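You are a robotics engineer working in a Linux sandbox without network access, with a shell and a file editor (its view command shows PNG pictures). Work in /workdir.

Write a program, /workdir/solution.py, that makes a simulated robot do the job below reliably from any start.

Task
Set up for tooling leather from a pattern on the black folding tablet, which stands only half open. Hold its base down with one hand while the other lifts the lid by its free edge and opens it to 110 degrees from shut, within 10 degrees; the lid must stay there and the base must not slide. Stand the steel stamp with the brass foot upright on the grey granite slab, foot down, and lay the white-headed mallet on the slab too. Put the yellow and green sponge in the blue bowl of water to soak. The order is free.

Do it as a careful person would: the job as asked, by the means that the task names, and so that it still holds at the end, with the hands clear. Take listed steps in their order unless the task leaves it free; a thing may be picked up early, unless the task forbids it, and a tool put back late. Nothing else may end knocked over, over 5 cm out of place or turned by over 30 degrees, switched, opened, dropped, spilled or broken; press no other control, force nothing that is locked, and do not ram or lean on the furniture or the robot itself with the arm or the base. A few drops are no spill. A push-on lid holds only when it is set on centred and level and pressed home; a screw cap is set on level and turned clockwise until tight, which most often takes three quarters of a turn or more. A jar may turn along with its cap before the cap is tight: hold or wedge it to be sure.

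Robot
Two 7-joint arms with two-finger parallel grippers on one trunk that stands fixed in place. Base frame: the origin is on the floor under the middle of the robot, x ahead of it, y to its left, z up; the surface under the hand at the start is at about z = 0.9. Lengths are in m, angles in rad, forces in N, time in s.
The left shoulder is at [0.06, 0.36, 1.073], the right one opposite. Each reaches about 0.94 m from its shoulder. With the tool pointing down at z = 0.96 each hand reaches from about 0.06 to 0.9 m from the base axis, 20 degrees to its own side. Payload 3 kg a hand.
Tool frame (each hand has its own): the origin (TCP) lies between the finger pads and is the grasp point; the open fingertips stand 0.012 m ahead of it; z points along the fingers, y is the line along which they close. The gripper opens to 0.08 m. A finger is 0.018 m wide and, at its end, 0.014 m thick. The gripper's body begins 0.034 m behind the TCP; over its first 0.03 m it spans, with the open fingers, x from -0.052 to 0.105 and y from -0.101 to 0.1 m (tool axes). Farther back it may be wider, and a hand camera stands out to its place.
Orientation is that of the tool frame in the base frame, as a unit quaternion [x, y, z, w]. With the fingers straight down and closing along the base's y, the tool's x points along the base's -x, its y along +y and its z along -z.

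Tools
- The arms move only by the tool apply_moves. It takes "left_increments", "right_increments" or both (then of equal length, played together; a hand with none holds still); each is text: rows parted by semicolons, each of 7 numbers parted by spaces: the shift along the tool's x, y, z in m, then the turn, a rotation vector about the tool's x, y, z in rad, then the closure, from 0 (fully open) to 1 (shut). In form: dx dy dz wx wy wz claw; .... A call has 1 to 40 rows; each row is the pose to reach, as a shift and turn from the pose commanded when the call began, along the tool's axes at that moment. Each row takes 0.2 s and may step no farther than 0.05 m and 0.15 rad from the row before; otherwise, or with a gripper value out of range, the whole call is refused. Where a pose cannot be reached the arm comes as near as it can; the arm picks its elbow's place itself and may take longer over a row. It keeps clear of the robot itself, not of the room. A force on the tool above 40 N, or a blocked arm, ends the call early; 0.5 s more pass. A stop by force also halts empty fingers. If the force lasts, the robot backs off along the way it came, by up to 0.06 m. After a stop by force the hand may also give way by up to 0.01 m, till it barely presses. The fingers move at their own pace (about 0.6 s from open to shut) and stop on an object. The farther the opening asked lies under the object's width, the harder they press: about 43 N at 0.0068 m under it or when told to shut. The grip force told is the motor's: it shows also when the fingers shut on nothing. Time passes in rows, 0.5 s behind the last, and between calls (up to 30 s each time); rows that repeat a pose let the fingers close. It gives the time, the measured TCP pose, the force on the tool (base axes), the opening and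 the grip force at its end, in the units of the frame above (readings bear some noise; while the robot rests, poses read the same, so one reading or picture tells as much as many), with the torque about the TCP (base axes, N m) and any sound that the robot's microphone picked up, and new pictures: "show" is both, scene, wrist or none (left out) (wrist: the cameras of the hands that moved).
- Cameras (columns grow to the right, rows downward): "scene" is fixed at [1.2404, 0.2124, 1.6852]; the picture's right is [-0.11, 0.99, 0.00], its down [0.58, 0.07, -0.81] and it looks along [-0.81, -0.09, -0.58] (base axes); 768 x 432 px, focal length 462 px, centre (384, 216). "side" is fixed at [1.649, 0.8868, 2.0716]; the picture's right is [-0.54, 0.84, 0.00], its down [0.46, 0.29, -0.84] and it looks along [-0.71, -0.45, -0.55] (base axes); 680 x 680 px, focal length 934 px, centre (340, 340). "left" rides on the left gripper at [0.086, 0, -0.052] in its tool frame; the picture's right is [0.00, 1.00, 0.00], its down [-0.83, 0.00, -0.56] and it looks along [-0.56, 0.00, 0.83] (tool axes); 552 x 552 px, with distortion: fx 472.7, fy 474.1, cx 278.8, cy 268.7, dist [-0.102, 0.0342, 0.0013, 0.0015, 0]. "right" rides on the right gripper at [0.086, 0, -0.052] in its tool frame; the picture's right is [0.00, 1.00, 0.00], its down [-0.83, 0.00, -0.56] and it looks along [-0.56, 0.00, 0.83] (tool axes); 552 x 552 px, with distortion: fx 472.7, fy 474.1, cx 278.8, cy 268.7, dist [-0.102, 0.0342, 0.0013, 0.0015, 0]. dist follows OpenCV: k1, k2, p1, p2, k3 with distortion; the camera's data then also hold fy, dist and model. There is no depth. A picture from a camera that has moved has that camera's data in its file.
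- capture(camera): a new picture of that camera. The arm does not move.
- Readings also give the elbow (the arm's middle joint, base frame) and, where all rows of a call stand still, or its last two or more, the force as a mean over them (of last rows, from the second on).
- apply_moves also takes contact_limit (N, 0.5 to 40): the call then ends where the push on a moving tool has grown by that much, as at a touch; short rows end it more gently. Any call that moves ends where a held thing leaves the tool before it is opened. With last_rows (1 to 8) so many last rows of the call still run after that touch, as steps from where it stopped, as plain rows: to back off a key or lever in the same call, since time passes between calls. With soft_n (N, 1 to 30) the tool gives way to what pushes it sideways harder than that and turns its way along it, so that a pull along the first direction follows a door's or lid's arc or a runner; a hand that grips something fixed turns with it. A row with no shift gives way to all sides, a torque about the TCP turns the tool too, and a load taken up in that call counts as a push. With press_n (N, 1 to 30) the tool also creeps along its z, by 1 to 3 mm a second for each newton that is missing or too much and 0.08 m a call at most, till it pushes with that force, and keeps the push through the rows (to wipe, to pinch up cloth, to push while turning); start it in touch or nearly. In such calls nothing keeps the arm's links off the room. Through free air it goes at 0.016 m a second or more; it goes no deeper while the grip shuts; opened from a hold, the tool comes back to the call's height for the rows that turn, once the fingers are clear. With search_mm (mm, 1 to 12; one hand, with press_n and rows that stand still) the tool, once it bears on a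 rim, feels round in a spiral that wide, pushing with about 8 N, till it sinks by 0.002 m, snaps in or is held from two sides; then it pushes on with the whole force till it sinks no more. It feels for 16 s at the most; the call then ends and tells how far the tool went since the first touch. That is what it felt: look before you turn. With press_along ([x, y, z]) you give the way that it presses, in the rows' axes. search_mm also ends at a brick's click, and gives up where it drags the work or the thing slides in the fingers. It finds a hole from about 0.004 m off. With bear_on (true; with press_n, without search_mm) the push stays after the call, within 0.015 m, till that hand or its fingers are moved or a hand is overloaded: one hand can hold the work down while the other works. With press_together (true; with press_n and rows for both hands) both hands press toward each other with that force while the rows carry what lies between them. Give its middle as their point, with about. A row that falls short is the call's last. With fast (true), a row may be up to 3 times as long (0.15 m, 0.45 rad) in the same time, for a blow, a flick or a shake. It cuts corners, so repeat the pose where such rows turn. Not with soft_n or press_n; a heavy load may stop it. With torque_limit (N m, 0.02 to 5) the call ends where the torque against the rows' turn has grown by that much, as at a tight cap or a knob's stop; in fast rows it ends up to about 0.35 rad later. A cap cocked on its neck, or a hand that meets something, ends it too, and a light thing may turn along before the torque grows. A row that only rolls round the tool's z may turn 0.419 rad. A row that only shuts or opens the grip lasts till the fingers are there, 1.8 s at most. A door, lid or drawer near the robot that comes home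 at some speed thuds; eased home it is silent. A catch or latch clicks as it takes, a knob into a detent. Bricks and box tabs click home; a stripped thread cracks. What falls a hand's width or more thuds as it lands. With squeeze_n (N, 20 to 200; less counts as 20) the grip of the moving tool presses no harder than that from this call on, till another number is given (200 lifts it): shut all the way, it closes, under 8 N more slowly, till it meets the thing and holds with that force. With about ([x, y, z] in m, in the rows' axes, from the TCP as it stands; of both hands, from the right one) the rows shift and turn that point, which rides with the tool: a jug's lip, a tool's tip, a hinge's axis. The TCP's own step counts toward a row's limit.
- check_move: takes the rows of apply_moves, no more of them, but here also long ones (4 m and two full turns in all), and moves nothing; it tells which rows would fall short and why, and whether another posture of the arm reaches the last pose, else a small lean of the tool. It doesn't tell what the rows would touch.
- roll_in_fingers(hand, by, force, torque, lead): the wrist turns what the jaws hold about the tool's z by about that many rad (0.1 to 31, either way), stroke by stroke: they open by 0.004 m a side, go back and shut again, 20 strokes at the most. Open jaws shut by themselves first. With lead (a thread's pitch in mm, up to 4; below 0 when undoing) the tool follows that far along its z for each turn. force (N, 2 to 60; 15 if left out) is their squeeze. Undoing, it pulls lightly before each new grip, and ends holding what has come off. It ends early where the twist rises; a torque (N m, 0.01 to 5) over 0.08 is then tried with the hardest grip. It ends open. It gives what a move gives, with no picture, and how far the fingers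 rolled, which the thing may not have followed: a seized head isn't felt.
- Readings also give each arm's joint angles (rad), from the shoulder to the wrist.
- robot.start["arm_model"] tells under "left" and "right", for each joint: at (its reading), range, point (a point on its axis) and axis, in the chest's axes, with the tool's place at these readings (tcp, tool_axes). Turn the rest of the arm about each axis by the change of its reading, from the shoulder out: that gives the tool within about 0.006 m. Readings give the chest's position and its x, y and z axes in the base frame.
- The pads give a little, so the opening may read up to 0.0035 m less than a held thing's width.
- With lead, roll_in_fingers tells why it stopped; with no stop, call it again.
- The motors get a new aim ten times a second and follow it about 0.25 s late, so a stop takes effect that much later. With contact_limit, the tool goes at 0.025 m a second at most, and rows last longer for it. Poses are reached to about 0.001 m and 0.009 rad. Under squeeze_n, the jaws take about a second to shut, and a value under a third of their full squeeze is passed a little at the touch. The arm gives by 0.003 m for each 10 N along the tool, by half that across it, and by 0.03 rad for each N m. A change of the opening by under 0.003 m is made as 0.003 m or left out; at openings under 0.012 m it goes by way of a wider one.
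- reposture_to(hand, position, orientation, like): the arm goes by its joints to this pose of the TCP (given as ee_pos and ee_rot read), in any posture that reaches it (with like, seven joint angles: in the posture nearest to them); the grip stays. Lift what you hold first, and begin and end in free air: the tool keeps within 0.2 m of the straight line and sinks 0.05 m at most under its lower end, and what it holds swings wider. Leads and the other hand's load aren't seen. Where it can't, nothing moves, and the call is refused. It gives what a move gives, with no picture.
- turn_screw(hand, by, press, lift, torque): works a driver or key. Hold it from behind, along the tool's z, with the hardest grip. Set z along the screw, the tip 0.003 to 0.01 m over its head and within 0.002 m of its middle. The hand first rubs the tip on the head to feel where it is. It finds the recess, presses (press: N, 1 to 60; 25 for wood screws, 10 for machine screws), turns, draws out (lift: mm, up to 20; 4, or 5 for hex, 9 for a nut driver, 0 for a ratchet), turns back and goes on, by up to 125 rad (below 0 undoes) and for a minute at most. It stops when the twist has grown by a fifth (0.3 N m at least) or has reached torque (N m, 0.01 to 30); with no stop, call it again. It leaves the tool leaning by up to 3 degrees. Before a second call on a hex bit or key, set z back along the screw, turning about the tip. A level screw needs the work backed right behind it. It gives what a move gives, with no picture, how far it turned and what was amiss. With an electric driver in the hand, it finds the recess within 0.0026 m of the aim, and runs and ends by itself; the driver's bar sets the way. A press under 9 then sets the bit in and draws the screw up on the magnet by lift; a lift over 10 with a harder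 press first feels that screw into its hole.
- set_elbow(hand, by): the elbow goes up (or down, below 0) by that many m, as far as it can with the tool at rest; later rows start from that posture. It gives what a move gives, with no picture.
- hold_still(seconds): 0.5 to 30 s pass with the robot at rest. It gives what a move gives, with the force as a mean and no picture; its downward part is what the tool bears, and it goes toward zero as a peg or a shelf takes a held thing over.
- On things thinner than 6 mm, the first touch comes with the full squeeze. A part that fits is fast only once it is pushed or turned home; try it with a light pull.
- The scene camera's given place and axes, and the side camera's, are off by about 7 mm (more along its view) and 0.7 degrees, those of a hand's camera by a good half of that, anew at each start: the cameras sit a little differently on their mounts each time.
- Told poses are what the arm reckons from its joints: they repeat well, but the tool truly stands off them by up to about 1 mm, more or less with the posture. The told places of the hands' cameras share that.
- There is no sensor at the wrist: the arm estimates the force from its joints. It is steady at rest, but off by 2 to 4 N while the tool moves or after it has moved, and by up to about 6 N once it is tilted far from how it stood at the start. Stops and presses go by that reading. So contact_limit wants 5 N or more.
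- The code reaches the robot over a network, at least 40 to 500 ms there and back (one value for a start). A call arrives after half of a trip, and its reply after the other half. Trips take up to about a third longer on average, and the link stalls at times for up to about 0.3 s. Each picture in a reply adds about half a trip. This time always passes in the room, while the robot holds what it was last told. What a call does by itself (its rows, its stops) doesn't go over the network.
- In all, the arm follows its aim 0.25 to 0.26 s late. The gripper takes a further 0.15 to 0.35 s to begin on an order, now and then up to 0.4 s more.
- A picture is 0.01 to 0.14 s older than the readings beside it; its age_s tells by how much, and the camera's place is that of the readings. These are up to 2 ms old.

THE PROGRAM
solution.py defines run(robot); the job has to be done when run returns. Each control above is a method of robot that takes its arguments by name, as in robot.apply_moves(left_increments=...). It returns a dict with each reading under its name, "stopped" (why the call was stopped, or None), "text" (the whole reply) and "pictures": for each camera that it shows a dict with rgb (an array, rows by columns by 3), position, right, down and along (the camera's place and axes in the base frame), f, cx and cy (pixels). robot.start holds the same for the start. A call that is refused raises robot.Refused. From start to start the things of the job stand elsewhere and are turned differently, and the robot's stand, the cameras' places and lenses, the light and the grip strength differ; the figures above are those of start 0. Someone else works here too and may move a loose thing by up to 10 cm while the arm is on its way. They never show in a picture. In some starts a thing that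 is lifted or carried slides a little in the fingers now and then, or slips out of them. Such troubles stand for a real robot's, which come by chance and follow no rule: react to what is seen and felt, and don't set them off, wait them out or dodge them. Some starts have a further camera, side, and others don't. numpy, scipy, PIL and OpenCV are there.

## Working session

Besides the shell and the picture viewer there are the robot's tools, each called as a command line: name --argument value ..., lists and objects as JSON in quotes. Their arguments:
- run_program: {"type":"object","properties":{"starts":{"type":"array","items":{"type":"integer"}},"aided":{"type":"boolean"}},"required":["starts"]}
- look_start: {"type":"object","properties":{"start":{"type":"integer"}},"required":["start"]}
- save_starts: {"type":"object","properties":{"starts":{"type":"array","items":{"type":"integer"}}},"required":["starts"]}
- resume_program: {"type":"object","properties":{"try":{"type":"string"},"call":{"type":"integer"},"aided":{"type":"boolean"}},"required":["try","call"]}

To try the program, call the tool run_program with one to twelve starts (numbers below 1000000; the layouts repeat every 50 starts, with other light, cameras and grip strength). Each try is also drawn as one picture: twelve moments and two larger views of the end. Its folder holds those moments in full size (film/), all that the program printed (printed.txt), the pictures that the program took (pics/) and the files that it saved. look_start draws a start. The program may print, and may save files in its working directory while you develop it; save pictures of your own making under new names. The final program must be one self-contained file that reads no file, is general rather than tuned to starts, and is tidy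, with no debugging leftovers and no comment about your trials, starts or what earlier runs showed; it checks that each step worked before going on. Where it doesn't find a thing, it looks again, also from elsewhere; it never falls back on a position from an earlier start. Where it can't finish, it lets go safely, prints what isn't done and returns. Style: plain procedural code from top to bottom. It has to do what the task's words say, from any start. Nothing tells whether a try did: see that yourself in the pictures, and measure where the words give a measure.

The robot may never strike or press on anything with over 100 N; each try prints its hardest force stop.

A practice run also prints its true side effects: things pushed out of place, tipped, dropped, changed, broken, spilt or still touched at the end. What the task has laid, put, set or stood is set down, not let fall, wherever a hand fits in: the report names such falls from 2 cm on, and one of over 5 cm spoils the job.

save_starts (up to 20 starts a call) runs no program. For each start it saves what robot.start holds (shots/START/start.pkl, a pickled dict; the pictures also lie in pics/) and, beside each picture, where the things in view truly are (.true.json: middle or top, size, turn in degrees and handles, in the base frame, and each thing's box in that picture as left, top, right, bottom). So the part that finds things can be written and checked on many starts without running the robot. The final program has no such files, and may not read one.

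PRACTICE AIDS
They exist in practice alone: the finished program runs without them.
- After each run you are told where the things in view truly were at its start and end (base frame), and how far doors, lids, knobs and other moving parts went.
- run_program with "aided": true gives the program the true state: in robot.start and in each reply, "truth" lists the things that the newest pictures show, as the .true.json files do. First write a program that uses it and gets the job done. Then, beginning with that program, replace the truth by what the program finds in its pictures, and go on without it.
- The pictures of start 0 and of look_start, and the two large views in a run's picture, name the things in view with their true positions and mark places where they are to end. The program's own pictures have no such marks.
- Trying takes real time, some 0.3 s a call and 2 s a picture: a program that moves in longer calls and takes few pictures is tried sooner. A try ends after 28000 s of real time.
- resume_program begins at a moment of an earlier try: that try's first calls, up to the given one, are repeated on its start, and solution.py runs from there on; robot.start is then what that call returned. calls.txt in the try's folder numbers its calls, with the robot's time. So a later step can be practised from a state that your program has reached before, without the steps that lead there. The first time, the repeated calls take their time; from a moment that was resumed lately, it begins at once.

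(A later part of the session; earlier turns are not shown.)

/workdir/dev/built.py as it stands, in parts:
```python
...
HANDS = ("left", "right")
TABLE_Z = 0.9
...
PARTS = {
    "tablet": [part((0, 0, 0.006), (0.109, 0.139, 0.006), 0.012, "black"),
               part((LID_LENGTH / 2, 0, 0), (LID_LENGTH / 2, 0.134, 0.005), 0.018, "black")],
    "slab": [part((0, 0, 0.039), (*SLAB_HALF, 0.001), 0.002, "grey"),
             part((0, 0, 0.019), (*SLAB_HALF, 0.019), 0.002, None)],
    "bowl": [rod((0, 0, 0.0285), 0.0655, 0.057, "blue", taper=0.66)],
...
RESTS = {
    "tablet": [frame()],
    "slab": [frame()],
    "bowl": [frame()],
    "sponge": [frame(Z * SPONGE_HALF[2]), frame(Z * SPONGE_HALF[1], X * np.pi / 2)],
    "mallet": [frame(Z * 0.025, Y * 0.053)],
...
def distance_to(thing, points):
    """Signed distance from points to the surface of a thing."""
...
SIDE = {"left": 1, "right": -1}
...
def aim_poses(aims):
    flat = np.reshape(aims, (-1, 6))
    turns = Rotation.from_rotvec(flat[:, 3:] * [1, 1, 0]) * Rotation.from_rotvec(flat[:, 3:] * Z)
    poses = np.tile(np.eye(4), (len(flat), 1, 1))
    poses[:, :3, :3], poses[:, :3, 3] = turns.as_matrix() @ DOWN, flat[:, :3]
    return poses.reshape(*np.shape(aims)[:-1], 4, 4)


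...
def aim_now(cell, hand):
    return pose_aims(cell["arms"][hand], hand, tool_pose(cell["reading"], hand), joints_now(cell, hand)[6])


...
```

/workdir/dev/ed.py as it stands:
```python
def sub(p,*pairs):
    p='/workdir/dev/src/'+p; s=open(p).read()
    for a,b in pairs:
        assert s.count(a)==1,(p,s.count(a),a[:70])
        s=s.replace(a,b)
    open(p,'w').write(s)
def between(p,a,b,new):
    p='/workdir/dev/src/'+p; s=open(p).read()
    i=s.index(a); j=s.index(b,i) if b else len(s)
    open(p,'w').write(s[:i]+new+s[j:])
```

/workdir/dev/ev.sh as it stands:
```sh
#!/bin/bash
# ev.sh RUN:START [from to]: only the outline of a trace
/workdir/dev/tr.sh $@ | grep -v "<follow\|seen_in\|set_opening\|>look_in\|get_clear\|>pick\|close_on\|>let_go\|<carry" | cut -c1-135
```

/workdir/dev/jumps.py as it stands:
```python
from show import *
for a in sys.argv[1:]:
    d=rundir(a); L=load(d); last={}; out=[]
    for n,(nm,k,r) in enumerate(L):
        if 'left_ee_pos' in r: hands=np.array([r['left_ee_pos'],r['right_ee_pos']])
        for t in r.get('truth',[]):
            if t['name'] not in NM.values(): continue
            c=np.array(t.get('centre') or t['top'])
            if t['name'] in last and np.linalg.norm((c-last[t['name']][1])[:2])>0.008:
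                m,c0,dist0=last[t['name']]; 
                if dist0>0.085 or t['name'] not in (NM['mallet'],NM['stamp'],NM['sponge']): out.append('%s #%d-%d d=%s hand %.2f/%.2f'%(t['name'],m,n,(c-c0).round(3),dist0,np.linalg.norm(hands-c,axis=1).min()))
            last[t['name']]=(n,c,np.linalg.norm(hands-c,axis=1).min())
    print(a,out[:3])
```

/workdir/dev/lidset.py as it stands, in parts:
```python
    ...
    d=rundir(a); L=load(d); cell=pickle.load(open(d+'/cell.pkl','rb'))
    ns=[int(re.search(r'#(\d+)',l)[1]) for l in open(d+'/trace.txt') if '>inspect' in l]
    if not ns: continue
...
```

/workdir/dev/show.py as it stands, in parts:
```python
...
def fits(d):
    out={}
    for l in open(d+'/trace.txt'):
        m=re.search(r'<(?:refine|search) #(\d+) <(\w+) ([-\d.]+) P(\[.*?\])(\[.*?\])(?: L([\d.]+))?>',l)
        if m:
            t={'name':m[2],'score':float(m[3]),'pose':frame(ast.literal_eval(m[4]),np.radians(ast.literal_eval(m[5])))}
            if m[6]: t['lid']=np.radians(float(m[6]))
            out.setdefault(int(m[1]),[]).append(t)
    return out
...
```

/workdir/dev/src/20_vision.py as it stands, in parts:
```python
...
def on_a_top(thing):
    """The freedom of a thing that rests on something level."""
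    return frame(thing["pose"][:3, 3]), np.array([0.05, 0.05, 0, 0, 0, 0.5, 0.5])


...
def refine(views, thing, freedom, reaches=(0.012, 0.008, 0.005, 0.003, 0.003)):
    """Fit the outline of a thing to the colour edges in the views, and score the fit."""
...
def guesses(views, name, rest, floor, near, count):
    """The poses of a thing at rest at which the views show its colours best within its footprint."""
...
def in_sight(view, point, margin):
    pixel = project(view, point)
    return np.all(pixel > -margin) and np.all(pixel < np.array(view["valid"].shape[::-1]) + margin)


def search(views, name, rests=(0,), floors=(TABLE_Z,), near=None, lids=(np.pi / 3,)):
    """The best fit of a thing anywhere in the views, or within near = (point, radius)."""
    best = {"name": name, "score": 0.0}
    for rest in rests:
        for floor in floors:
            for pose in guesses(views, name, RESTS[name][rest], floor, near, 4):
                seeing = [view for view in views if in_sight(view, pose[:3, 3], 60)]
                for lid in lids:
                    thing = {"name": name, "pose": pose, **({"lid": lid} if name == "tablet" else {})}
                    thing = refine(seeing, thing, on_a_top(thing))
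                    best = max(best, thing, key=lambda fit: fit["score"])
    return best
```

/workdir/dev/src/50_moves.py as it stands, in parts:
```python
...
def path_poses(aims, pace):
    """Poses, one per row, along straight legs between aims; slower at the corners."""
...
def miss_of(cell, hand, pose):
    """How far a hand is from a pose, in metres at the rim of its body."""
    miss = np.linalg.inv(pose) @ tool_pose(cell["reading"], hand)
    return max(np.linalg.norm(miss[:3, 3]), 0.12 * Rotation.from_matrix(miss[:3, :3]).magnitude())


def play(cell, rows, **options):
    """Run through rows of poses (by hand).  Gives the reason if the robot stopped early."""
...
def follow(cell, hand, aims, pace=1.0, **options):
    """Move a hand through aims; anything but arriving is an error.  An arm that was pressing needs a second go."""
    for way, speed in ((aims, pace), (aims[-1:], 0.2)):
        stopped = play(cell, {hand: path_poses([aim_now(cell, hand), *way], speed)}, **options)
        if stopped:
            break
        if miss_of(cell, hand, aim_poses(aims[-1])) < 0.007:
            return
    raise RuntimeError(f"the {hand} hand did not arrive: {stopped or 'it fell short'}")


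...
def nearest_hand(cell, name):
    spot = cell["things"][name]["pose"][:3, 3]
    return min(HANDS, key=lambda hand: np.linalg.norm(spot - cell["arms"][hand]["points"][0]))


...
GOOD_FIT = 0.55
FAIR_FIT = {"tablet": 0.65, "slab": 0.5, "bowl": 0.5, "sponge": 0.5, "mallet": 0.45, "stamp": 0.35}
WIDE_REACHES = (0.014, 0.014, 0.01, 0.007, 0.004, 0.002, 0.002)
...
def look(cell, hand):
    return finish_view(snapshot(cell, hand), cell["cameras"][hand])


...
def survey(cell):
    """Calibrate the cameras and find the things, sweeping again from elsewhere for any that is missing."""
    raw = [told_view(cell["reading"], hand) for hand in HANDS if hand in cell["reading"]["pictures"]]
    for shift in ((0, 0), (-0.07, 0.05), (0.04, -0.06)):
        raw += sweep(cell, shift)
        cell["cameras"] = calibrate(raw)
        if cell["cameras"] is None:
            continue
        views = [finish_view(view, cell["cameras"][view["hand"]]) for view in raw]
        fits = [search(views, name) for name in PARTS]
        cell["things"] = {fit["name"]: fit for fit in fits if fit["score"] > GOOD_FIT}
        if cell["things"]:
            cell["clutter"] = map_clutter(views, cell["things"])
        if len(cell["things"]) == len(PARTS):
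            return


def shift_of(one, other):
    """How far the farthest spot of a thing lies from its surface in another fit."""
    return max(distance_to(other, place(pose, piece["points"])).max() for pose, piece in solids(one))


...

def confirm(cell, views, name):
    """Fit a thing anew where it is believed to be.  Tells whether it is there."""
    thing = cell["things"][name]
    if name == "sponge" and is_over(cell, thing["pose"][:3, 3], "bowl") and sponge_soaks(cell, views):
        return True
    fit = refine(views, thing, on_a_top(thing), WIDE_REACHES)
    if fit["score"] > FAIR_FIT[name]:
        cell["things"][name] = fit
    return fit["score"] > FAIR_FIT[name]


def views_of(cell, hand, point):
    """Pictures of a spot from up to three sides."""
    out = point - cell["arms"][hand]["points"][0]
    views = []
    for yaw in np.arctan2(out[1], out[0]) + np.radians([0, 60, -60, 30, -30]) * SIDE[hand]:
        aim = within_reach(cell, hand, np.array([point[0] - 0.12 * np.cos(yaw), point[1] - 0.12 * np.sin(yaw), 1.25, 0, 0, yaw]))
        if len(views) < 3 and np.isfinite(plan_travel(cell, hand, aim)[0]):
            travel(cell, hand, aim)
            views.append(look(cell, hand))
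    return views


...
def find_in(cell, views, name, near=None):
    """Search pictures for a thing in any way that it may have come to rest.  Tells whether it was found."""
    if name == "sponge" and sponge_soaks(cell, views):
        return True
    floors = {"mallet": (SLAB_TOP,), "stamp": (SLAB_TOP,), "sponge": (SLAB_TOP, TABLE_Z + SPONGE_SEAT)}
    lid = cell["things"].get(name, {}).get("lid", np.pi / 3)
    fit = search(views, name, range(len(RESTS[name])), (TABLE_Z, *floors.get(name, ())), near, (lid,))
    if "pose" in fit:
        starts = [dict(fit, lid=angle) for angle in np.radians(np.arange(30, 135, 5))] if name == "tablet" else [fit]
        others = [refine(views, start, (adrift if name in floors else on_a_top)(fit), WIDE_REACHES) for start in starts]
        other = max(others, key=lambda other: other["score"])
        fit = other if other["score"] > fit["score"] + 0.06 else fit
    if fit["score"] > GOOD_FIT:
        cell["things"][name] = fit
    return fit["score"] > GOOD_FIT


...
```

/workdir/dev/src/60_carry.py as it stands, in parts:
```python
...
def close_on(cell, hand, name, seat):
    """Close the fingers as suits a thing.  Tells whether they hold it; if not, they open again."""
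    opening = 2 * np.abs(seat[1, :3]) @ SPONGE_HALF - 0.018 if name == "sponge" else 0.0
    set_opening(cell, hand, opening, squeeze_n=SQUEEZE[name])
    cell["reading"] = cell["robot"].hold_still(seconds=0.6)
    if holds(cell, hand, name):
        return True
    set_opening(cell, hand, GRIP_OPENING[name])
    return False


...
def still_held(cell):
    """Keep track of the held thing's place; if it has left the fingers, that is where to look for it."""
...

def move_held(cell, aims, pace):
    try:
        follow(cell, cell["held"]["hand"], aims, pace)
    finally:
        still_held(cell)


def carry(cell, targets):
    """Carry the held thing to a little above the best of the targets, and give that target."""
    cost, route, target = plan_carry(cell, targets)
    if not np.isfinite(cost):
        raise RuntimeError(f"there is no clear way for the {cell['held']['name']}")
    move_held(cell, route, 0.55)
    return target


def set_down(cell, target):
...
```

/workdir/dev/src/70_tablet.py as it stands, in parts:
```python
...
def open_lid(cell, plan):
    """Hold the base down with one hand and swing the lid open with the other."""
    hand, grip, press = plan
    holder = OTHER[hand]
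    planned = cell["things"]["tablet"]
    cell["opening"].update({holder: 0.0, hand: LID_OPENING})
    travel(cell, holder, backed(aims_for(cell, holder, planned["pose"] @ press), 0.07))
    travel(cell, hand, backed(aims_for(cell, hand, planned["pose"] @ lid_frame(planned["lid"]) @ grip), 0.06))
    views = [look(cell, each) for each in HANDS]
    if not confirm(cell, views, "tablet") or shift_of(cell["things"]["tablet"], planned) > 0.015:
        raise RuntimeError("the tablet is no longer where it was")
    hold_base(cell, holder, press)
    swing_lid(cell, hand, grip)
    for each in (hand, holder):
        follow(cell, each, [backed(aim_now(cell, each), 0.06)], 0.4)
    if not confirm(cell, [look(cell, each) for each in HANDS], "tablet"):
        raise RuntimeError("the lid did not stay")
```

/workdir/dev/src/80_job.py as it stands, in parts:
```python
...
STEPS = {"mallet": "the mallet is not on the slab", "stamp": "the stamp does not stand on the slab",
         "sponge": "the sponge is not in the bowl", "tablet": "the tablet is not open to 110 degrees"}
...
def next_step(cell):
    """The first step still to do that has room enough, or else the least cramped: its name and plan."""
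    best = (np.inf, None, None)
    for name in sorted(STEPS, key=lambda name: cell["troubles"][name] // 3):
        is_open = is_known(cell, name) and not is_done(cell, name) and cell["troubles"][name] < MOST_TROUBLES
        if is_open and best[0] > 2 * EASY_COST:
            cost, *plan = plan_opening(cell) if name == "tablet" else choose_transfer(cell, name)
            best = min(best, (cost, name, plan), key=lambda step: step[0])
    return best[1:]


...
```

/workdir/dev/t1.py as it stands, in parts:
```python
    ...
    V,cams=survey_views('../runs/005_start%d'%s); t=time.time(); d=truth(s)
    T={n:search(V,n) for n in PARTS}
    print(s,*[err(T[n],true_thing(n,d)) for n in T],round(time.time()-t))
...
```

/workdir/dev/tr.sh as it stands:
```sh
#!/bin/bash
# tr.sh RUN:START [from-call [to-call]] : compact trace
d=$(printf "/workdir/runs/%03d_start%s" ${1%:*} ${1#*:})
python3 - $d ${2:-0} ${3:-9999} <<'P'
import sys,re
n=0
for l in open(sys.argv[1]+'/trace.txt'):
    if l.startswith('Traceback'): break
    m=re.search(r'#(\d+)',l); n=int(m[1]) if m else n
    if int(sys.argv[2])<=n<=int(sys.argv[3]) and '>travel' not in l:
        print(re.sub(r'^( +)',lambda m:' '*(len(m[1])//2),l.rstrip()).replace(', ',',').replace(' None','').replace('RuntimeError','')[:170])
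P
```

View /workdir/dev/m.png

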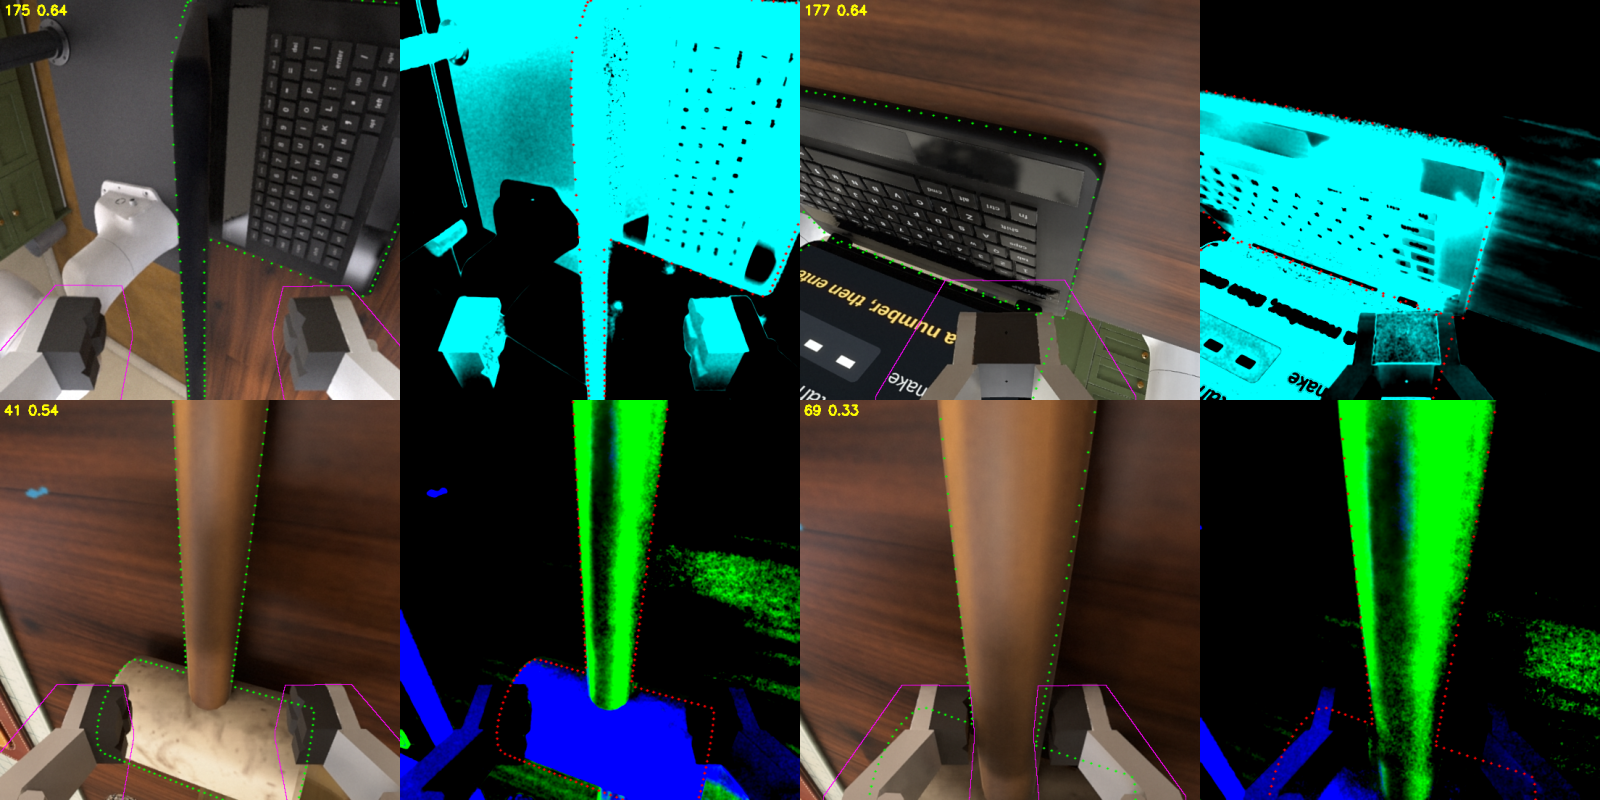

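```bash
cd /workdir/dev; python - <<'E'
from ed import *
sub('50_moves.py',('''        if stopped:
            break
        if miss_of(cell, hand, aim_poses(aims[-1])) < 0.007:
            return
''','''        if miss_of(cell, hand, aim_poses(aims[-1])) < (0.004 if stopped else 0.007):
            return
        if stopped:
            break
'''),
('''def confirm(cell, views, name):
    """Fit a thing anew where it is believed to be.  Tells whether it is there."""
    thing = cell["things"][name]
''','''def confirm(cell, views, name):
    """Fit a thing anew where it is believed to be.  Tells whether it is there; less strictly after false alarms."""
    thing = cell["things"][name]
'''),
('''    fit = refine(views, thing, on_a_top(thing), WIDE_REACHES)
    if fit["score"] > FAIR_FIT[name]:
        cell["things"][name] = fit
    return fit["score"] > FAIR_FIT[name]
''','''    fit = refine(unhidden(views, thing, cell["things"]), thing, on_a_top(thing), WIDE_REACHES)
    is_there = fit["score"] > FAIR_FIT[name] * (1 - 0.1 * cell["troubles"][name])
    if is_there:
        cell["things"][name] = fit
    return is_there
'''),
('''        fits = [search(views, name) for name in PARTS]
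        cell["things"] = {fit["name"]: fit for fit in fits if fit["score"] > GOOD_FIT}
''','''        cell["things"] = {}
        for name in PARTS:
            fit = search(views, name, cell["things"])
            if fit["score"] > GOOD_FIT:
                cell["things"][name] = fit
'''),
('''fit = search(views, name, range(''','''fit = search(views, name, cell["things"], range('''),
('''near, (lid,))
    if "pose" in fit:
''','''near, lid)
    if "pose" in fit:
        views = unhidden(views, fit, cell["things"])
'''),
('''    for yaw in np.arctan2(out[1], out[0]) + np.radians([0, 60, -60, 30, -30]) * SIDE[hand]:
''','''    for yaw in np.arctan2(out[1], out[0]) + np.radians([0, 60, -60, 30, -30, 100, -100]) * SIDE[hand]:
'''),
('''def views_of(cell, hand, point):
    """Pictures of a spot from up to three sides."""
''','''def views_of(cell, hand, thing):
    """Pictures of a thing's place from up to three sides."""
    point = thing["pose"][:3, 3]
'''),
('''            views.append(look(cell, hand))
''','''            views += unhidden([look(cell, hand)], thing, cell["things"])
'''),
('''    spot = cell["things"][name]["pose"][:3, 3]
    views = views_of(cell, hand, spot)
''','''    spot = cell["things"][name]["pose"][:3, 3]
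    views = views_of(cell, hand, cell["things"][name])
'''))
between('20_vision.py','def search(',None,'''def unhidden(views, thing, things):
    """The views in which a thing is not behind the tablet's lid."""
    if thing["name"] == "tablet" or "tablet" not in things:
        return views
    sights = [np.linspace(thing["pose"][:3, 3] + 0.015 * Z, view["pose"][:3, 3], 80)[4:] for view in views]
    return [view for view, sight in zip(views, sights) if distance_to(things["tablet"], sight).min() > 0.004]


def search(views, name, things, rests=(0,), floors=(TABLE_Z,), near=None, lid=np.pi / 3):
    """The best fit of a thing anywhere in the views, or within near = (point, radius)."""
    best = {"name": name, "score": 0.0}
    for rest in rests:
        for floor in floors:
            for pose in guesses(views, name, RESTS[name][rest], floor, near, 4):
                thing = {"name": name, "pose": pose, **({"lid": lid} if name == "tablet" else {})}
                seeing = [view for view in unhidden(views, thing, things) if in_sight(view, pose[:3, 3], 60)]
                best = max(best, refine(seeing, thing, on_a_top(thing)), key=lambda fit: fit["score"])
    return best


''')
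sub('70_tablet.py',('''shift_of(cell["things"]["tablet"], planned) > 0.015:
        raise RuntimeError("the tablet is no longer where it was")
''','''shift_of(cell["things"]["tablet"], planned) > leeway:
        raise RuntimeError("the tablet is no longer where it was")
    cell["things"]["tablet"] = planned      # the pictures from above tell its place better than these
'''),('''    views = [look(cell, each) for each in HANDS]
''','''    views = [look(cell, each) for each in HANDS]
    leeway = 0.009 + 0.003 * cell["troubles"]["tablet"]
'''))
sub('80_job.py',('for name in sorted(STEPS, key=lambda name: cell["troubles"][name] // 3):','for name in STEPS:'))
sub('60_carry.py',('SPONGE_HALF - 0.018','SPONGE_HALF - 0.026'))
between('60_carry.py','def move_held(','def carry(','''def move_held(cell, aims, pace):
    """Move the held thing through aims, going on after a stop for its slipping if it is still held after all."""
    hand = cell["held"]["hand"]
    rows = path_poses([aim_now(cell, hand), *aims], pace)
    for _ in range(3):
        stopped = play(cell, {hand: rows})
        still_held(cell)
        if not stopped:
            return
        if "left the tool" not in stopped:
            break
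        rows = rows[np.argmin([miss_of(cell, hand, row) for row in rows]):]
    raise RuntimeError(f"the {cell['held']['name']} could not be carried: {stopped}")


''')
E
sed -i 's/search(V,n)/search(V,n,{})/; s/search(V,name)/search(V,name,{})/' t1.py; grep -n "search(" t1.py | head -3
echo '{"23":["stamp",0.5],"25":["mallet",0.75],"26":["sponge",0.5],"29":["stamp",0.85],"30":["mallet",0.6],"31":["stamp",0.95],"32":["sponge",0.95],"34":["stamp",0.7]}' > inject.json; ./build.sh
cat > res.py <<'E'
# res.py RUN : outline of every start of a run (troubles + wet + timing)
import glob,sys,re
for d in sorted(glob.glob('/workdir/runs/%03d_start*'%int(sys.argv[1])),key=lambda d:int(d.split('start')[-1])):
    t=open(d+'/trace.txt').read().split('\n'); o=[]; n=0
    for l in t:
        m=re.search(r'#(\d+)',l); n=m[1] if m else n
        if l.startswith('>transfer'): o.append(l.split()[3][:2]+('R' if 'True]' in l else '')+l.split('[')[1][0]+'@'+n)
        if l.startswith('>open_lid'): o.append('LID@'+n)
        if l.startswith('>inspect'): o.append('insp@'+n)
        if l.startswith('!') and 'get_clear' not in l or l.startswith('INJ'): o.append('!'+re.sub(r'.*Error\(.','',l)[:44]+'@'+n)
        if l.startswith('rss'): o.append(l[4:20])
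    print(d.split('start')[-1],*o)
E
python res.py 15
```

```text
4:    T={n:search(V,n,{}) for n in PARTS}
12 mal@34 stl@66 spr@99 LID@132 insp@156 MB 465 cpu 44.89
13 mar@34 stl@67 spr@99 !the right hand did not arrive: stopped in ro@111 spl@135 LID@170 !the tablet is no longer where it was')@177 LID@191 !the tablet is no longer where it was')@198 LID@213 insp@237 MB 473 cpu 65.33
16 mal@34 stl@66 spRr@97 spl@130 LID@164 insp@192 MB 473 cpu 49.81
18 mar@34 stl@66 spRr@100 spl@133 LID@166 insp@190 MB 473 cpu 56.54
19 mal@34 stl@66 spRr@98 spl@130 !the left hand did not arrive: stopped in row@142 spl@167 !the left hand did not arrive: stopped in row@179 spl@204 !the left hand did not arrive: stopped in row@216 LID@241 insp@269 !the sponge is not to be seen')@345 !the sponge is not to be seen')@391 !the sponge is not to be seen')@437 MB 474 cpu 72.86
20 mal@34 stl@65 spl@97 LID@130 insp@154 MB 473 cpu 41.06
21 mal@33 stl@66 spRr@98 spl@133 LID@165 insp@194 MB 473 cpu 56.33
22 mal@34 !the left hand did not arrive: stopped in row@41 mal@57 stl@89 !the stamp slipped from the fingers')@104 str@119 spr@151 LID@187 insp@216 MB 465 cpu 69.19
```

run_program --starts '[23,25,26,29,30,31,32,34]' --aided true

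```text
start 23: the program ran to its end; ended at 384 s after 186 calls; force stops 0; side effects: stamp rose tipped; stamp rose was dropped, not set down; rosette stamp was let fall 10 cm into its place; picture: runs/016_start23/film.png
truly, at the start (base frame, m): keyboard tablet middle [0.4, -0.1, 0.913], turned -90.0 degrees; tablet lid middle [0.359, -0.1, 1.02], turned to 59.8 degrees (shut 0.0, open 126.0); rosette stamp middle [0.488, 0.216, 0.949], turned 11.0 degrees; granite tooling slab top [0.655, 0.275, 0.94], turned -90.0 degrees; tooling mallet middle [0.671, -0.143, 0.919], turned -120.0 degrees; casing sponge middle [0.478, -0.4, 0.916]; casing bowl middle [0.417, 0.402, 0.929], turned -44.0 degrees; z key middle [0.442, -0.171, 0.913], slid to -0.0 (shut 0.0, open 0.002); alt key middle [0.46, -0.171, 0.913], slid to -0.0 (shut 0.0, open 0.002); control key middle [0.46, -0.188, 0.913], slid to -0.0 (shut 0.0, open 0.002); shift key middle [0.442, -0.197, 0.913], slid to -0.0 (shut 0.0, open 0.002); x key middle [0.442, -0.154, 0.913], slid to -0.0 (shut 0.0, open 0.002); a key middle [0.424, -0.179, 0.913], slid to -0.0 (shut 0.0, open 0.002); function key middle [0.46, -0.205, 0.913], slid to -0.0 (shut 0.0, open 0.002); command key middle [0.46, -0.152, 0.913], slid to -0.0 (shut 0.0, open 0.002); s key middle [0.424, -0.162, 0.913], slid to -0.0 (shut 0.0, open 0.002)
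truly, at the end (base frame, m): keyboard tablet middle [0.401, -0.1, 0.913], turned -90.0 degrees; tablet lid middle [0.263, -0.099, 1.029], turned to 110.3 degrees (shut 0.0, open 126.0); rosette stamp middle [0.462, 0.273, 0.913], turned 65.0 degrees; granite tooling slab top [0.655, 0.275, 0.94], turned -90.0 degrees; tooling mallet middle [0.712, 0.279, 0.959], turned -100.0 degrees; casing sponge middle [0.417, 0.402, 0.941]; casing bowl middle [0.417, 0.402, 0.929], turned -44.0 degrees; crystal stopper middle [0.782, -0.572, 1.107], turned -47.0 degrees
truly, parts that move: tablet lid turns from 0 (shut) to 126 (open) degrees: 59.8 at the start, 59.6 to 110.3 on the way, 110.3 at the end; z key slides from 0 (shut) to 2 (open) mm: -0 at the start, -0 to -0 on the way, -0 at the end; alt key slides from 0 (shut) to 2 (open) mm: -0 at the start, -0 to -0 on the way, -0 at the end; control key slides from 0 (shut) to 2 (open) mm: -0 at the start, -0 to -0 on the way, -0 at the end; shift key slides from 0 (shut) to 2 (open) mm: -0 at the start, -0 to -0 on the way, -0 at the end; x key slides from 0 (shut) to 2 (open) mm: -0 at the start, -0 to -0 on the way, -0 at the end; a key slides from 0 (shut) to 2 (open) mm: -0 at the start, -0 to -0 on the way, -0 at the end; function key slides from 0 (shut) to 2 (open) mm: -0 at the start, -0 to -0 on the way, -0 at the end
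the stamp slipped from the fingers
Not done: the stamp does not stand on the slab

start 25: the program ran to its end; ended at 513 s after 249 calls; force stops 0; side effects: none; picture: runs/016_start25/film.png
truly, at the start (base frame, m): keyboard tablet middle [0.361, -0.112, 0.913], turned -79.0 degrees; tablet lid middle [0.321, -0.12, 1.02], turned to 59.8 degrees (shut 0.0, open 126.0); rosette stamp middle [0.481, 0.129, 0.949], turned -114.0 degrees; granite tooling slab top [0.655, 0.275, 0.94], turned -90.0 degrees; tooling mallet middle [0.713, -0.2, 0.919], turned -87.0 degrees; casing sponge middle [0.382, -0.465, 0.916]; casing bowl middle [0.436, 0.456, 0.929], turned 14.0 degrees; granite tooling slab middle [0.655, 0.275, 0.92], turned -90.0 degrees; glass cleaner trigger middle [0.924, 0.305, 1.08], turned to -0.0 degrees (shut 0.0, open 20.0)
truly, at the end (base frame, m): keyboard tablet middle [0.362, -0.112, 0.913], turned -79.0 degrees; tablet lid middle [0.226, -0.139, 1.029], turned to 110.3 degrees (shut 0.0, open 126.0); rosette stamp middle [0.587, 0.276, 0.989], turned -74.0 degrees; granite tooling slab top [0.655, 0.275, 0.94], turned -90.0 degrees; tooling mallet middle [0.711, 0.277, 0.959], turned -100.0 degrees; casing sponge middle [0.437, 0.456, 0.943]; casing bowl middle [0.436, 0.456, 0.929], turned 14.0 degrees; crystal stopper middle [0.782, -0.572, 1.107], turned -47.0 degrees
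truly, parts that move: tablet lid turns from 0 (shut) to 126 (open) degrees: 59.8 at the start, 59.1 to 110.3 on the way, 110.3 at the end; glass cleaner trigger turns from 0 (shut) to 20 (open) degrees: -0 at the start, -0 to -0 on the way, -0 at the end; command key slides from 0 (shut) to 2 (open) mm: -0 at the start, -0 to -0 on the way, -0 at the end; alt key slides from 0 (shut) to 2 (open) mm: -0 at the start, -0 to -0 on the way, -0 at the end; control key slides from 0 (shut) to 2 (open) mm: -0 at the start, -0 to -0 on the way, -0 at the end; space key slides from 0 (shut) to 2 (open) mm: -0 at the start, -0 to -0 on the way, -0 at the end; function key slides from 0 (shut) to 2 (open) mm: -0 at the start, -0 to -0 on the way, -0 at the end; c key slides from 0 (shut) to 2 (open) mm: -0 at the start, -0 to -0 on the way, -0 at the end
the mallet slipped from the fingers

start 26: the program ran to its end; ended at 659 s after 284 calls; force stops 0; side effects: none; picture: runs/016_start26/film.png
truly, at the start (base frame, m): keyboard tablet middle [0.392, -0.102, 0.913], turned 21.0 degrees; tablet lid middle [0.407, -0.14, 1.02], turned to 59.8 degrees (shut 0.0, open 126.0); rosette stamp middle [0.391, 0.159, 0.949], turned -119.0 degrees; granite tooling slab top [0.655, 0.225, 0.94], turned -90.0 degrees; tooling mallet middle [0.67, -0.198, 0.919], turned 68.0 degrees; casing sponge middle [0.394, -0.598, 0.916]; casing bowl middle [0.345, 0.384, 0.929], turned -30.0 degrees; paste key middle [0.419, -0.123, 0.913], slid to -0.0 (shut 0.0, open 0.002); copy key middle [0.435, -0.117, 0.913], slid to -0.0 (shut 0.0, open 0.002); back key middle [0.402, -0.129, 0.913], slid to -0.0 (shut 0.0, open 0.002); find key middle [0.451, -0.111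, 0.913], slid to -0.0 (shut 0.0, open 0.002); play key middle [0.386, -0.135, 0.913], slid to -0.0 (shut 0.0, open 0.002); bright key middle [0.468, -0.104, 0.913], slid to -0.0 (shut 0.0, open 0.002); six key middle [0.414, -0.107, 0.913], slid to -0.0 (shut 0.0, open 0.002); five key middle [0.43, -0.101, 0.913], slid to -0.0 (shut 0.0, open 0.002); seven key middle [0.398, -0.113, 0.913], slid to -0.0 (shut 0.0, open 0.002)
truly, at the end (base frame, m): keyboard tablet middle [0.392, -0.101, 0.913], turned 21.0 degrees; tablet lid middle [0.441, -0.229, 1.029], turned to 110.0 degrees (shut 0.0, open 126.0); rosette stamp middle [0.589, 0.275, 0.989], turned -75.0 degrees; granite tooling slab top [0.655, 0.225, 0.94], turned -90.0 degrees; tooling mallet middle [0.712, 0.228, 0.959], turned -100.0 degrees; casing sponge middle [0.345, 0.384, 0.943]; casing bowl middle [0.345, 0.384, 0.929], turned -30.0 degrees
truly, parts that move: tablet lid turns from 0 (shut) to 126 (open) degrees: 59.8 at the start, 58.1 to 110 on the way, 110 at the end; paste key slides from 0 (shut) to 2 (open) mm: -0 at the start, -0 to -0 on the way, -0 at the end; copy key slides from 0 (shut) to 2 (open) mm: -0 at the start, -0 to -0 on the way, -0 at the end; back key slides from 0 (shut) to 2 (open) mm: -0 at the start, -0 to -0 on the way, -0 at the end; find key slides from 0 (shut) to 2 (open) mm: -0 at the start, -0 to -0 on the way, -0 at the end; play key slides from 0 (shut) to 2 (open) mm: -0 at the start, -0 to -0 on the way, -0 at the end; bright key slides from 0 (shut) to 2 (open) mm: -0 at the start, -0 to -0 on the way, -0 at the end; six key slides from 0 (shut) to 2 (open) mm: -0 at the start, -0 to -0 on the way, -0 at the end
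the sponge slipped from the fingers
the tablet is no longer where it was

start 29: the program ran to its end; ended at 430 s after 218 calls; force stops 0; side effects: none; picture: runs/016_start29/film.png
truly, at the start (base frame, m): keyboard tablet middle [0.4, -0.1, 0.913], turned -90.0 degrees; tablet lid middle [0.359, -0.1, 1.02], turned to 59.8 degrees (shut 0.0, open 126.0); rosette stamp middle [0.296, 0.338, 0.949], turned 14.0 degrees; granite tooling slab top [0.655, 0.275, 0.94], turned -90.0 degrees; tooling mallet middle [0.717, -0.154, 0.919], turned 96.0 degrees; casing sponge middle [0.393, -0.552, 0.916]; casing bowl middle [0.433, 0.358, 0.929], turned 51.0 degrees; alt key middle [0.46, -0.171, 0.913], slid to -0.0 (shut 0.0, open 0.002); command key middle [0.46, -0.152, 0.913], slid to -0.0 (shut 0.0, open 0.002); control key middle [0.46, -0.188, 0.913], slid to -0.0 (shut 0.0, open 0.002); z key middle [0.442, -0.171, 0.913], slid to -0.0 (shut 0.0, open 0.002); x key middle [0.442, -0.154, 0.913], slid to -0.0 (shut 0.0, open 0.002); function key middle [0.46, -0.205, 0.913], slid to -0.0 (shut 0.0, open 0.002); c key middle [0.442, -0.136, 0.913], slid to -0.0 (shut 0.0, open 0.002); shift key middle [0.442, -0.197, 0.913], slid to -0.0 (shut 0.0, open 0.002); v key middle [0.442, -0.119, 0.913], slid to -0.0 (shut 0.0, open 0.002)
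truly, at the end (base frame, m): keyboard tablet middle [0.4, -0.1, 0.913], turned -90.0 degrees; tablet lid middle [0.262, -0.1, 1.029], turned to 110.3 degrees (shut 0.0, open 126.0); rosette stamp middle [0.587, 0.178, 0.989], turned -5.0 degrees; granite tooling slab top [0.655, 0.275, 0.94], turned -90.0 degrees; tooling mallet middle [0.714, 0.273, 0.959], turned 100.0 degrees; casing sponge middle [0.433, 0.358, 0.943]; casing bowl middle [0.433, 0.358, 0.929], turned 51.0 degrees; crystal stopper middle [0.782, -0.572, 1.107], turned -47.0 degrees
truly, parts that move: tablet lid turns from 0 (shut) to 126 (open) degrees: 59.8 at the start, 59.5 to 110.3 on the way, 110.3 at the end; alt key slides from 0 (shut) to 2 (open) mm: -0 at the start, -0 to -0 on the way, -0 at the end; command key slides from 0 (shut) to 2 (open) mm: -0 at the start, -0 to -0 on the way, -0 at the end; control key slides from 0 (shut) to 2 (open) mm: -0 at the start, -0 to -0 on the way, -0 at the end; z key slides from 0 (shut) to 2 (open) mm: -0 at the start, -0 to -0 on the way, -0 at the end; x key slides from 0 (shut) to 2 (open) mm: -0 at the start, -0 to -0 on the way, -0 at the end; function key slides from 0 (shut) to 2 (open) mm: -0 at the start, -0 to -0 on the way, -0 at the end; c key slides from 0 (shut) to 2 (open) mm: -0 at the start, -0 to -0 on the way, -0 at the end
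the stamp slipped from the fingers

start 30: the program ran to its end; ended at 703 s after 306 calls; force stops 0; side effects: none; picture: runs/016_start30/film.png
truly, at the start (base frame, m): keyboard tablet middle [0.45, -0.1, 0.913], turned -90.0 degrees; tablet lid middle [0.409, -0.1, 1.02], turned to 59.8 degrees (shut 0.0, open 126.0); rosette stamp middle [0.38, 0.118, 0.949], turned 26.0 degrees; granite tooling slab top [0.705, 0.275, 0.94], turned -90.0 degrees; tooling mallet middle [0.706, -0.292, 0.919], turned -2.0 degrees; casing sponge middle [0.549, -0.571, 0.916]; casing bowl middle [0.49, 0.412, 0.929], turned -24.0 degrees; function key middle [0.51, -0.205, 0.913], slid to -0.0 (shut 0.0, open 0.002); caps key middle [0.474, -0.201, 0.913], slid to -0.0 (shut 0.0, open 0.002); shift key middle [0.492, -0.197, 0.913], slid to -0.0 (shut 0.0, open 0.002); tab key middle [0.456, -0.204, 0.913], slid to -0.0 (shut 0.0, open 0.002); control key middle [0.51, -0.188, 0.913], slid to -0.0 (shut 0.0, open 0.002); one key middle [0.437, -0.205, 0.913], slid to -0.0 (shut 0.0, open 0.002); a key middle [0.474, -0.179, 0.913], slid to -0.0 (shut 0.0, open 0.002); q key middle [0.456, -0.185, 0.913], slid to -0.0 (shut 0.0, open 0.002); z key middle [0.492, -0.171, 0.913], slid to -0.0 (shut 0.0, open 0.002)
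truly, at the end (base frame, m): keyboard tablet middle [0.45, -0.1, 0.913], turned -90.0 degrees; tablet lid middle [0.312, -0.1, 1.029], turned to 110.4 degrees (shut 0.0, open 126.0); rosette stamp middle [0.638, 0.275, 0.989], turned 32.0 degrees; granite tooling slab top [0.705, 0.275, 0.94], turned -90.0 degrees; tooling mallet middle [0.762, 0.276, 0.959], turned -100.0 degrees; casing sponge middle [0.489, 0.411, 0.94]; casing bowl middle [0.49, 0.412, 0.929], turned -24.0 degrees
truly, parts that move: tablet lid turns from 0 (shut) to 126 (open) degrees: 59.8 at the start, 59.7 to 110.4 on the way, 110.4 at the end; function key slides from 0 (shut) to 2 (open) mm: -0 at the start, -0 to -0 on the way, -0 at the end; caps key slides from 0 (shut) to 2 (open) mm: -0 at the start, -0 to -0 on the way, -0 at the end; shift key slides from 0 (shut) to 2 (open) mm: -0 at the start, -0 to -0 on the way, -0 at the end; tab key slides from 0 (shut) to 2 (open) mm: -0 at the start, -0 to -0 on the way, -0 at the end; control key slides from 0 (shut) to 2 (open) mm: -0 at the start, -0 to -0 on the way, -0 at the end; one key slides from 0 (shut) to 2 (open) mm: -0 at the start, -0 to -0 on the way, -0 at the end; a key slides from 0 (shut) to 2 (open) mm: -0 at the start, -0 to -0 on the way, -0 at the end
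the mallet slipped from the fingers
the sponge is no longer where it was

start 31: the program ran to its end; ended at 488 s after 261 calls; force stops 0; side effects: none; picture: runs/016_start31/film.png
truly, at the start (base frame, m): keyboard tablet middle [0.416, -0.083, 0.913], turned 78.0 degrees; tablet lid middle [0.456, -0.092, 1.02], turned to 59.8 degrees (shut 0.0, open 126.0); rosette stamp middle [0.546, 0.112, 0.949], turned -61.0 degrees; granite tooling slab top [0.705, 0.325, 0.94], turned -90.0 degrees; tooling mallet middle [0.702, -0.157, 0.919], turned -103.0 degrees; casing sponge middle [0.504, -0.469, 0.916]; casing bowl middle [0.467, 0.55, 0.929], turned 116.0 degrees; one key middle [0.451, 0.017, 0.913], slid to -0.0 (shut 0.0, open 0.002); escape key middle [0.467, 0.013, 0.913], slid to -0.0 (shut 0.0, open 0.002); tab key middle [0.433, 0.019, 0.913], slid to -0.0 (shut 0.0, open 0.002); caps key middle [0.414, 0.021, 0.913], slid to -0.0 (shut 0.0, open 0.002); function key middle [0.38, 0.033, 0.913], slid to -0.0 (shut 0.0, open 0.002); shift key middle [0.396, 0.02, 0.913], slid to -0.0 (shut 0.0, open 0.002); two key middle [0.447, 0.0, 0.913], slid to -0.0 (shut 0.0, open 0.002); dim key middle [0.463, -0.004, 0.913], slid to -0.0 (shut 0.0, open 0.002); q key middle [0.429, 0.001, 0.913], slid to -0.0 (shut 0.0, open 0.002)
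truly, at the end (base frame, m): keyboard tablet middle [0.417, -0.084, 0.913], turned 78.0 degrees; tablet lid middle [0.552, -0.113, 1.029], turned to 110.2 degrees (shut 0.0, open 126.0); rosette stamp middle [0.637, 0.324, 0.989], turned -56.0 degrees; granite tooling slab top [0.705, 0.325, 0.94], turned -90.0 degrees; tooling mallet middle [0.763, 0.327, 0.959], turned -100.0 degrees; casing sponge middle [0.468, 0.55, 0.942]; casing bowl middle [0.467, 0.55, 0.929], turned 116.0 degrees
truly, parts that move: tablet lid turns from 0 (shut) to 126 (open) degrees: 59.8 at the start, 59.7 to 110.2 on the way, 110.2 at the end; one key slides from 0 (shut) to 2 (open) mm: -0 at the start, -0 to -0 on the way, -0 at the end; escape key slides from 0 (shut) to 2 (open) mm: -0 at the start, -0 to -0 on the way, -0 at the end; tab key slides from 0 (shut) to 2 (open) mm: -0 at the start, -0 to -0 on the way, -0 at the end; caps key slides from 0 (shut) to 2 (open) mm: -0 at the start, -0 to -0 on the way, -0 at the end; function key slides from 0 (shut) to 2 (open) mm: -0 at the start, -0 to -0 on the way, -0 at the end; shift key slides from 0 (shut) to 2 (open) mm: -0 at the start, -0 to -0 on the way, -0 at the end; two key slides from 0 (shut) to 2 (open) mm: -0 at the start, -0 to -0 on the way, -0 at the end
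the stamp slipped from the fingers

start 32: the program ran to its end; ended at 420 s after 221 calls; force stops 0; side effects: sponge was dropped, not set down; casing sponge was let fall 7 cm into its place; picture: runs/016_start32/film.png
truly, at the start (base frame, m): keyboard tablet middle [0.43, -0.178, 0.913], turned -87.0 degrees; tablet lid middle [0.389, -0.18, 1.02], turned to 59.8 degrees (shut 0.0, open 126.0); rosette stamp middle [0.418, 0.156, 0.949], turned 154.0 degrees; granite tooling slab top [0.705, 0.225, 0.94], turned -90.0 degrees; tooling mallet middle [0.732, -0.254, 0.919], turned 89.0 degrees; casing sponge middle [0.455, -0.501, 0.916]; casing bowl middle [0.475, 0.327, 0.929], turned 124.0 degrees; c key middle [0.474, -0.212, 0.913], slid to -0.0 (shut 0.0, open 0.002); v key middle [0.473, -0.195, 0.913], slid to -0.0 (shut 0.0, open 0.002); x key middle [0.475, -0.229, 0.913], slid to -0.0 (shut 0.0, open 0.002); f key middle [0.455, -0.204, 0.913], slid to -0.0 (shut 0.0, open 0.002); d key middle [0.456, -0.221, 0.913], slid to -0.0 (shut 0.0, open 0.002); command key middle [0.493, -0.226, 0.913], slid to -0.0 (shut 0.0, open 0.002); g key middle [0.454, -0.187, 0.913], slid to -0.0 (shut 0.0, open 0.002); b key middle [0.472, -0.177, 0.913], slid to -0.0 (shut 0.0, open 0.002); s key middle [0.457, -0.239, 0.913], slid to -0.0 (shut 0.0, open 0.002)
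truly, at the end (base frame, m): keyboard tablet middle [0.43, -0.178, 0.913], turned -87.0 degrees; tablet lid middle [0.292, -0.186, 1.029], turned to 110.5 degrees (shut 0.0, open 126.0); rosette stamp middle [0.637, 0.125, 0.989], turned -171.0 degrees; granite tooling slab top [0.705, 0.225, 0.94], turned -90.0 degrees; tooling mallet middle [0.762, 0.22, 0.959], turned 101.0 degrees; casing sponge middle [0.474, 0.331, 0.939]; casing bowl middle [0.475, 0.327, 0.929], turned 124.0 degrees
truly, parts that move: tablet lid turns from 0 (shut) to 126 (open) degrees: 59.8 at the start, 59.7 to 110.5 on the way, 110.5 at the end; c key slides from 0 (shut) to 2 (open) mm: -0 at the start, -0 to -0 on the way, -0 at the end; v key slides from 0 (shut) to 2 (open) mm: -0 at the start, -0 to -0 on the way, -0 at the end; x key slides from 0 (shut) to 2 (open) mm: -0 at the start, -0 to -0 on the way, -0 at the end; f key slides from 0 (shut) to 2 (open) mm: -0 at the start, -0 to -0 on the way, -0 at the end; d key slides from 0 (shut) to 2 (open) mm: -0 at the start, -0 to -0 on the way, -0 at the end; command key slides from 0 (shut) to 2 (open) mm: -0 at the start, -0 to -0 on the way, -0 at the end; g key slides from 0 (shut) to 2 (open) mm: -0 at the start, -0 to -0 on the way, -0 at the end
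the sponge slipped from the fingers

start 34: the program ran to its end; ended at 493 s after 254 calls; force stops 0; side effects: none; picture: runs/016_start34/film.png
truly, at the start (base frame, m): keyboard tablet middle [0.317, -0.064, 0.913], turned 79.0 degrees; tablet lid middle [0.357, -0.072, 1.02], turned to 59.8 degrees (shut 0.0, open 126.0); rosette stamp middle [0.342, 0.25, 0.949], turned -93.0 degrees; granite tooling slab top [0.605, 0.275, 0.94], turned -90.0 degrees; tooling mallet middle [0.567, -0.186, 0.919], turned -118.0 degrees; casing sponge middle [0.452, -0.411, 0.916]; casing bowl middle [0.395, 0.493, 0.929], turned -86.0 degrees
truly, at the end (base frame, m): keyboard tablet middle [0.318, -0.064, 0.913], turned 79.0 degrees; tablet lid middle [0.453, -0.089, 1.029], turned to 109.8 degrees (shut 0.0, open 126.0); rosette stamp middle [0.539, 0.274, 0.989], turned -75.0 degrees; granite tooling slab top [0.605, 0.275, 0.94], turned -90.0 degrees; tooling mallet middle [0.663, 0.281, 0.959], turned -100.0 degrees; casing sponge middle [0.395, 0.493, 0.944]; casing bowl middle [0.395, 0.493, 0.929], turned -86.0 degrees; crystal stopper middle [0.732, -0.572, 1.107], turned -47.0 degrees
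truly, parts that move: tablet lid turns from 0 (shut) to 126 (open) degrees: 59.8 at the start, 59.7 to 109.8 on the way, 109.8 at the end; play key slides from 0 (shut) to 2 (open) mm: -0 at the start, -0 to -0 on the way, -0 at the end; back key slides from 0 (shut) to 2 (open) mm: -0 at the start, -0 to -0 on the way, -0 at the end; next key slides from 0 (shut) to 2 (open) mm: -0 at the start, -0 to -0 on the way, -0 at the end; paste key slides from 0 (shut) to 2 (open) mm: -0 at the start, -0 to -0 on the way, -0 at the end; mute key slides from 0 (shut) to 2 (open) mm: -0 at the start, -0 to -0 on the way, -0 at the end; copy key slides from 0 (shut) to 2 (open) mm: -0 at the start, -0 to -0 on the way, -0 at the end; quiet key slides from 0 (shut) to 2 (open) mm: -0 at the start, -0 to -0 on the way, -0 at the end
the stamp slipped from the fingers
```

```bash
cd /workdir/dev; python res.py 16 | cut -c1-330; python jumps.py 16:30 16:26 2>&1 | head; ./ev.sh 16:23 80 125 | tail -12; ./ev.sh 16:26 | grep -B2 -A3 '!open_lid' | head;  ./ev.sh 16:30 | grep -B4 -A5 '!pick' | head -12
```

```text
23 mal@34 stl@65 !INJECTED slip@82 !the stamp slipped from the fingers')@82 spr@96 LID@129 insp@153 MB 465 cpu 64.96
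25 mar@34 !INJECTED slip@51 !the mallet slipped from the fingers')@51 mal@66 stl@96 spRr@128 spl@161 LID@192 insp@216 MB 473 cpu 57.89
26 maRr@34 mal@69 stl@99 spRr@131 !INJECTED slip@149 !the sponge slipped from the fingers')@149 spr@162 LID@194 !the tablet is no longer where it was')@203 LID@219 insp@250 MB 473 cpu 98.30
29 mal@34 str@66 !INJECTED slip@84 !the stamp slipped from the fingers')@84 stl@99 spr@129 LID@161 insp@185 MB 473 cpu 55.11
30 maRr@34 !INJECTED slip@52 !the mallet slipped from the fingers')@52 mal@67 stl@99 spRr@129 spl@163 spl@197 !the sponge is no longer where it was')@204 spl@218 LID@249 insp@273 MB 473 cpu 71.28
31 mal@34 stl@66 !INJECTED slip@83 !the stamp slipped from the fingers')@88 stl@103 spRr@135 spl@166 LID@199 insp@227 MB 510 cpu 56.42
32 maRr@33 mal@64 stl@96 spr@129 !INJECTED slip@148 !the sponge slipped from the fingers')@148 LID@162 insp@188 MB 473 cpu 53.06
34 mal@34 str@66 !INJECTED slip@83 !the stamp slipped from the fingers')@83 stl@98 spRr@129 spl@160 LID@193 insp@221 MB 474 cpu 61.09
16:30 []
16:26 []
<choose_transfer #96 [inf,left,None,False]  cpu 3.3
<choose_transfer #96 [2.1963,right,P[0.0,0.0,0.013][0.0,-172.0,-0.0],False]  cpu 4.2
>transfer #96 t=196.6  sponge [right,P[0.0,0.0,0.013][0.0,-172.0,-0.0],False]
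  <refine #99 <sponge 0.96 P[0.4782,-0.4002,0.916][0.0,0.0,104.3]>
  <refine #102 <sponge 0.91 P[0.4782,-0.4005,0.916][0.0,0.0,104.3]>
   <refine #107 <sponge 0.65 P[0.4788,-0.4005,0.916][0.8,-0.8,104.2]>
   <refine #110 <sponge 0.59 P[0.479,-0.4004,0.9362][1.1,-1.1,104.2]>
 >carry #110 t=224.5  [A(12,4,4),A(12,)]
   <refine #115 <sponge 0.62 P[0.4169,0.4037,1.0111][9.6,6.2,-111.7]>
 <refine #115 <bowl 0.80 P[0.4172,0.4029,0.9][0.0,0.0,6.4]>
 >set_down #115 t=242.0  P[0.4172,0.4029,0.942][11.2,7.5,-111.6]
  <feel_down #117 False r [0.4162,0.3998,0.9555] F[0.9,0.8,0.4] w0.0385 g5.7
>open_lid #194 t=451.7  [right,P[0.222,0.04,0.0][69.3,-69.3,-69.3],P[0.0915,-0.098,0.0264][-0.0,-150.0,-0.0]]
 <refine #203 <tablet 0.63 P[0.3908,-0.1006,0.9][0.0,0.0,109.8] L59.4>
!open_lid ('the tablet is no longer where it was')
>find_again #208 t=500.2  tablet right
 <search #218 <tablet 0.90 P[0.3912,-0.1021,0.9][0.0,0.0,110.7] L58.3>
 <refine #218 <tablet 0.52 P[0.3915,-0.1023,0.9][0.0,0.0,110.6] L42.7>
  <sponge_soaks #201 False
  <refine #201 <sponge 0.67 P[0.4893,0.4097,0.942][-0.0,-0.0,-147.6]>
  <sponge_soaks #204 False
  <refine #204 <sponge 0.47 P[0.4888,0.4095,0.942][-0.0,-0.0,-147.2]>
 !pick ('the sponge is no longer where it was')
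!transfer ('the sponge is no longer where it was')
>find_again #207 t=485.2  sponge left
 <sponge_soaks #217 False
 <search #217 <sponge 0.90 P[0.4933,0.411,0.942][0.0,0.0,32.3]>  cpu 2.2
 <refine #217 <sponge 1.00 P[0.4904,0.4109,0.9468][-2.0,-5.2,32.8]>
```

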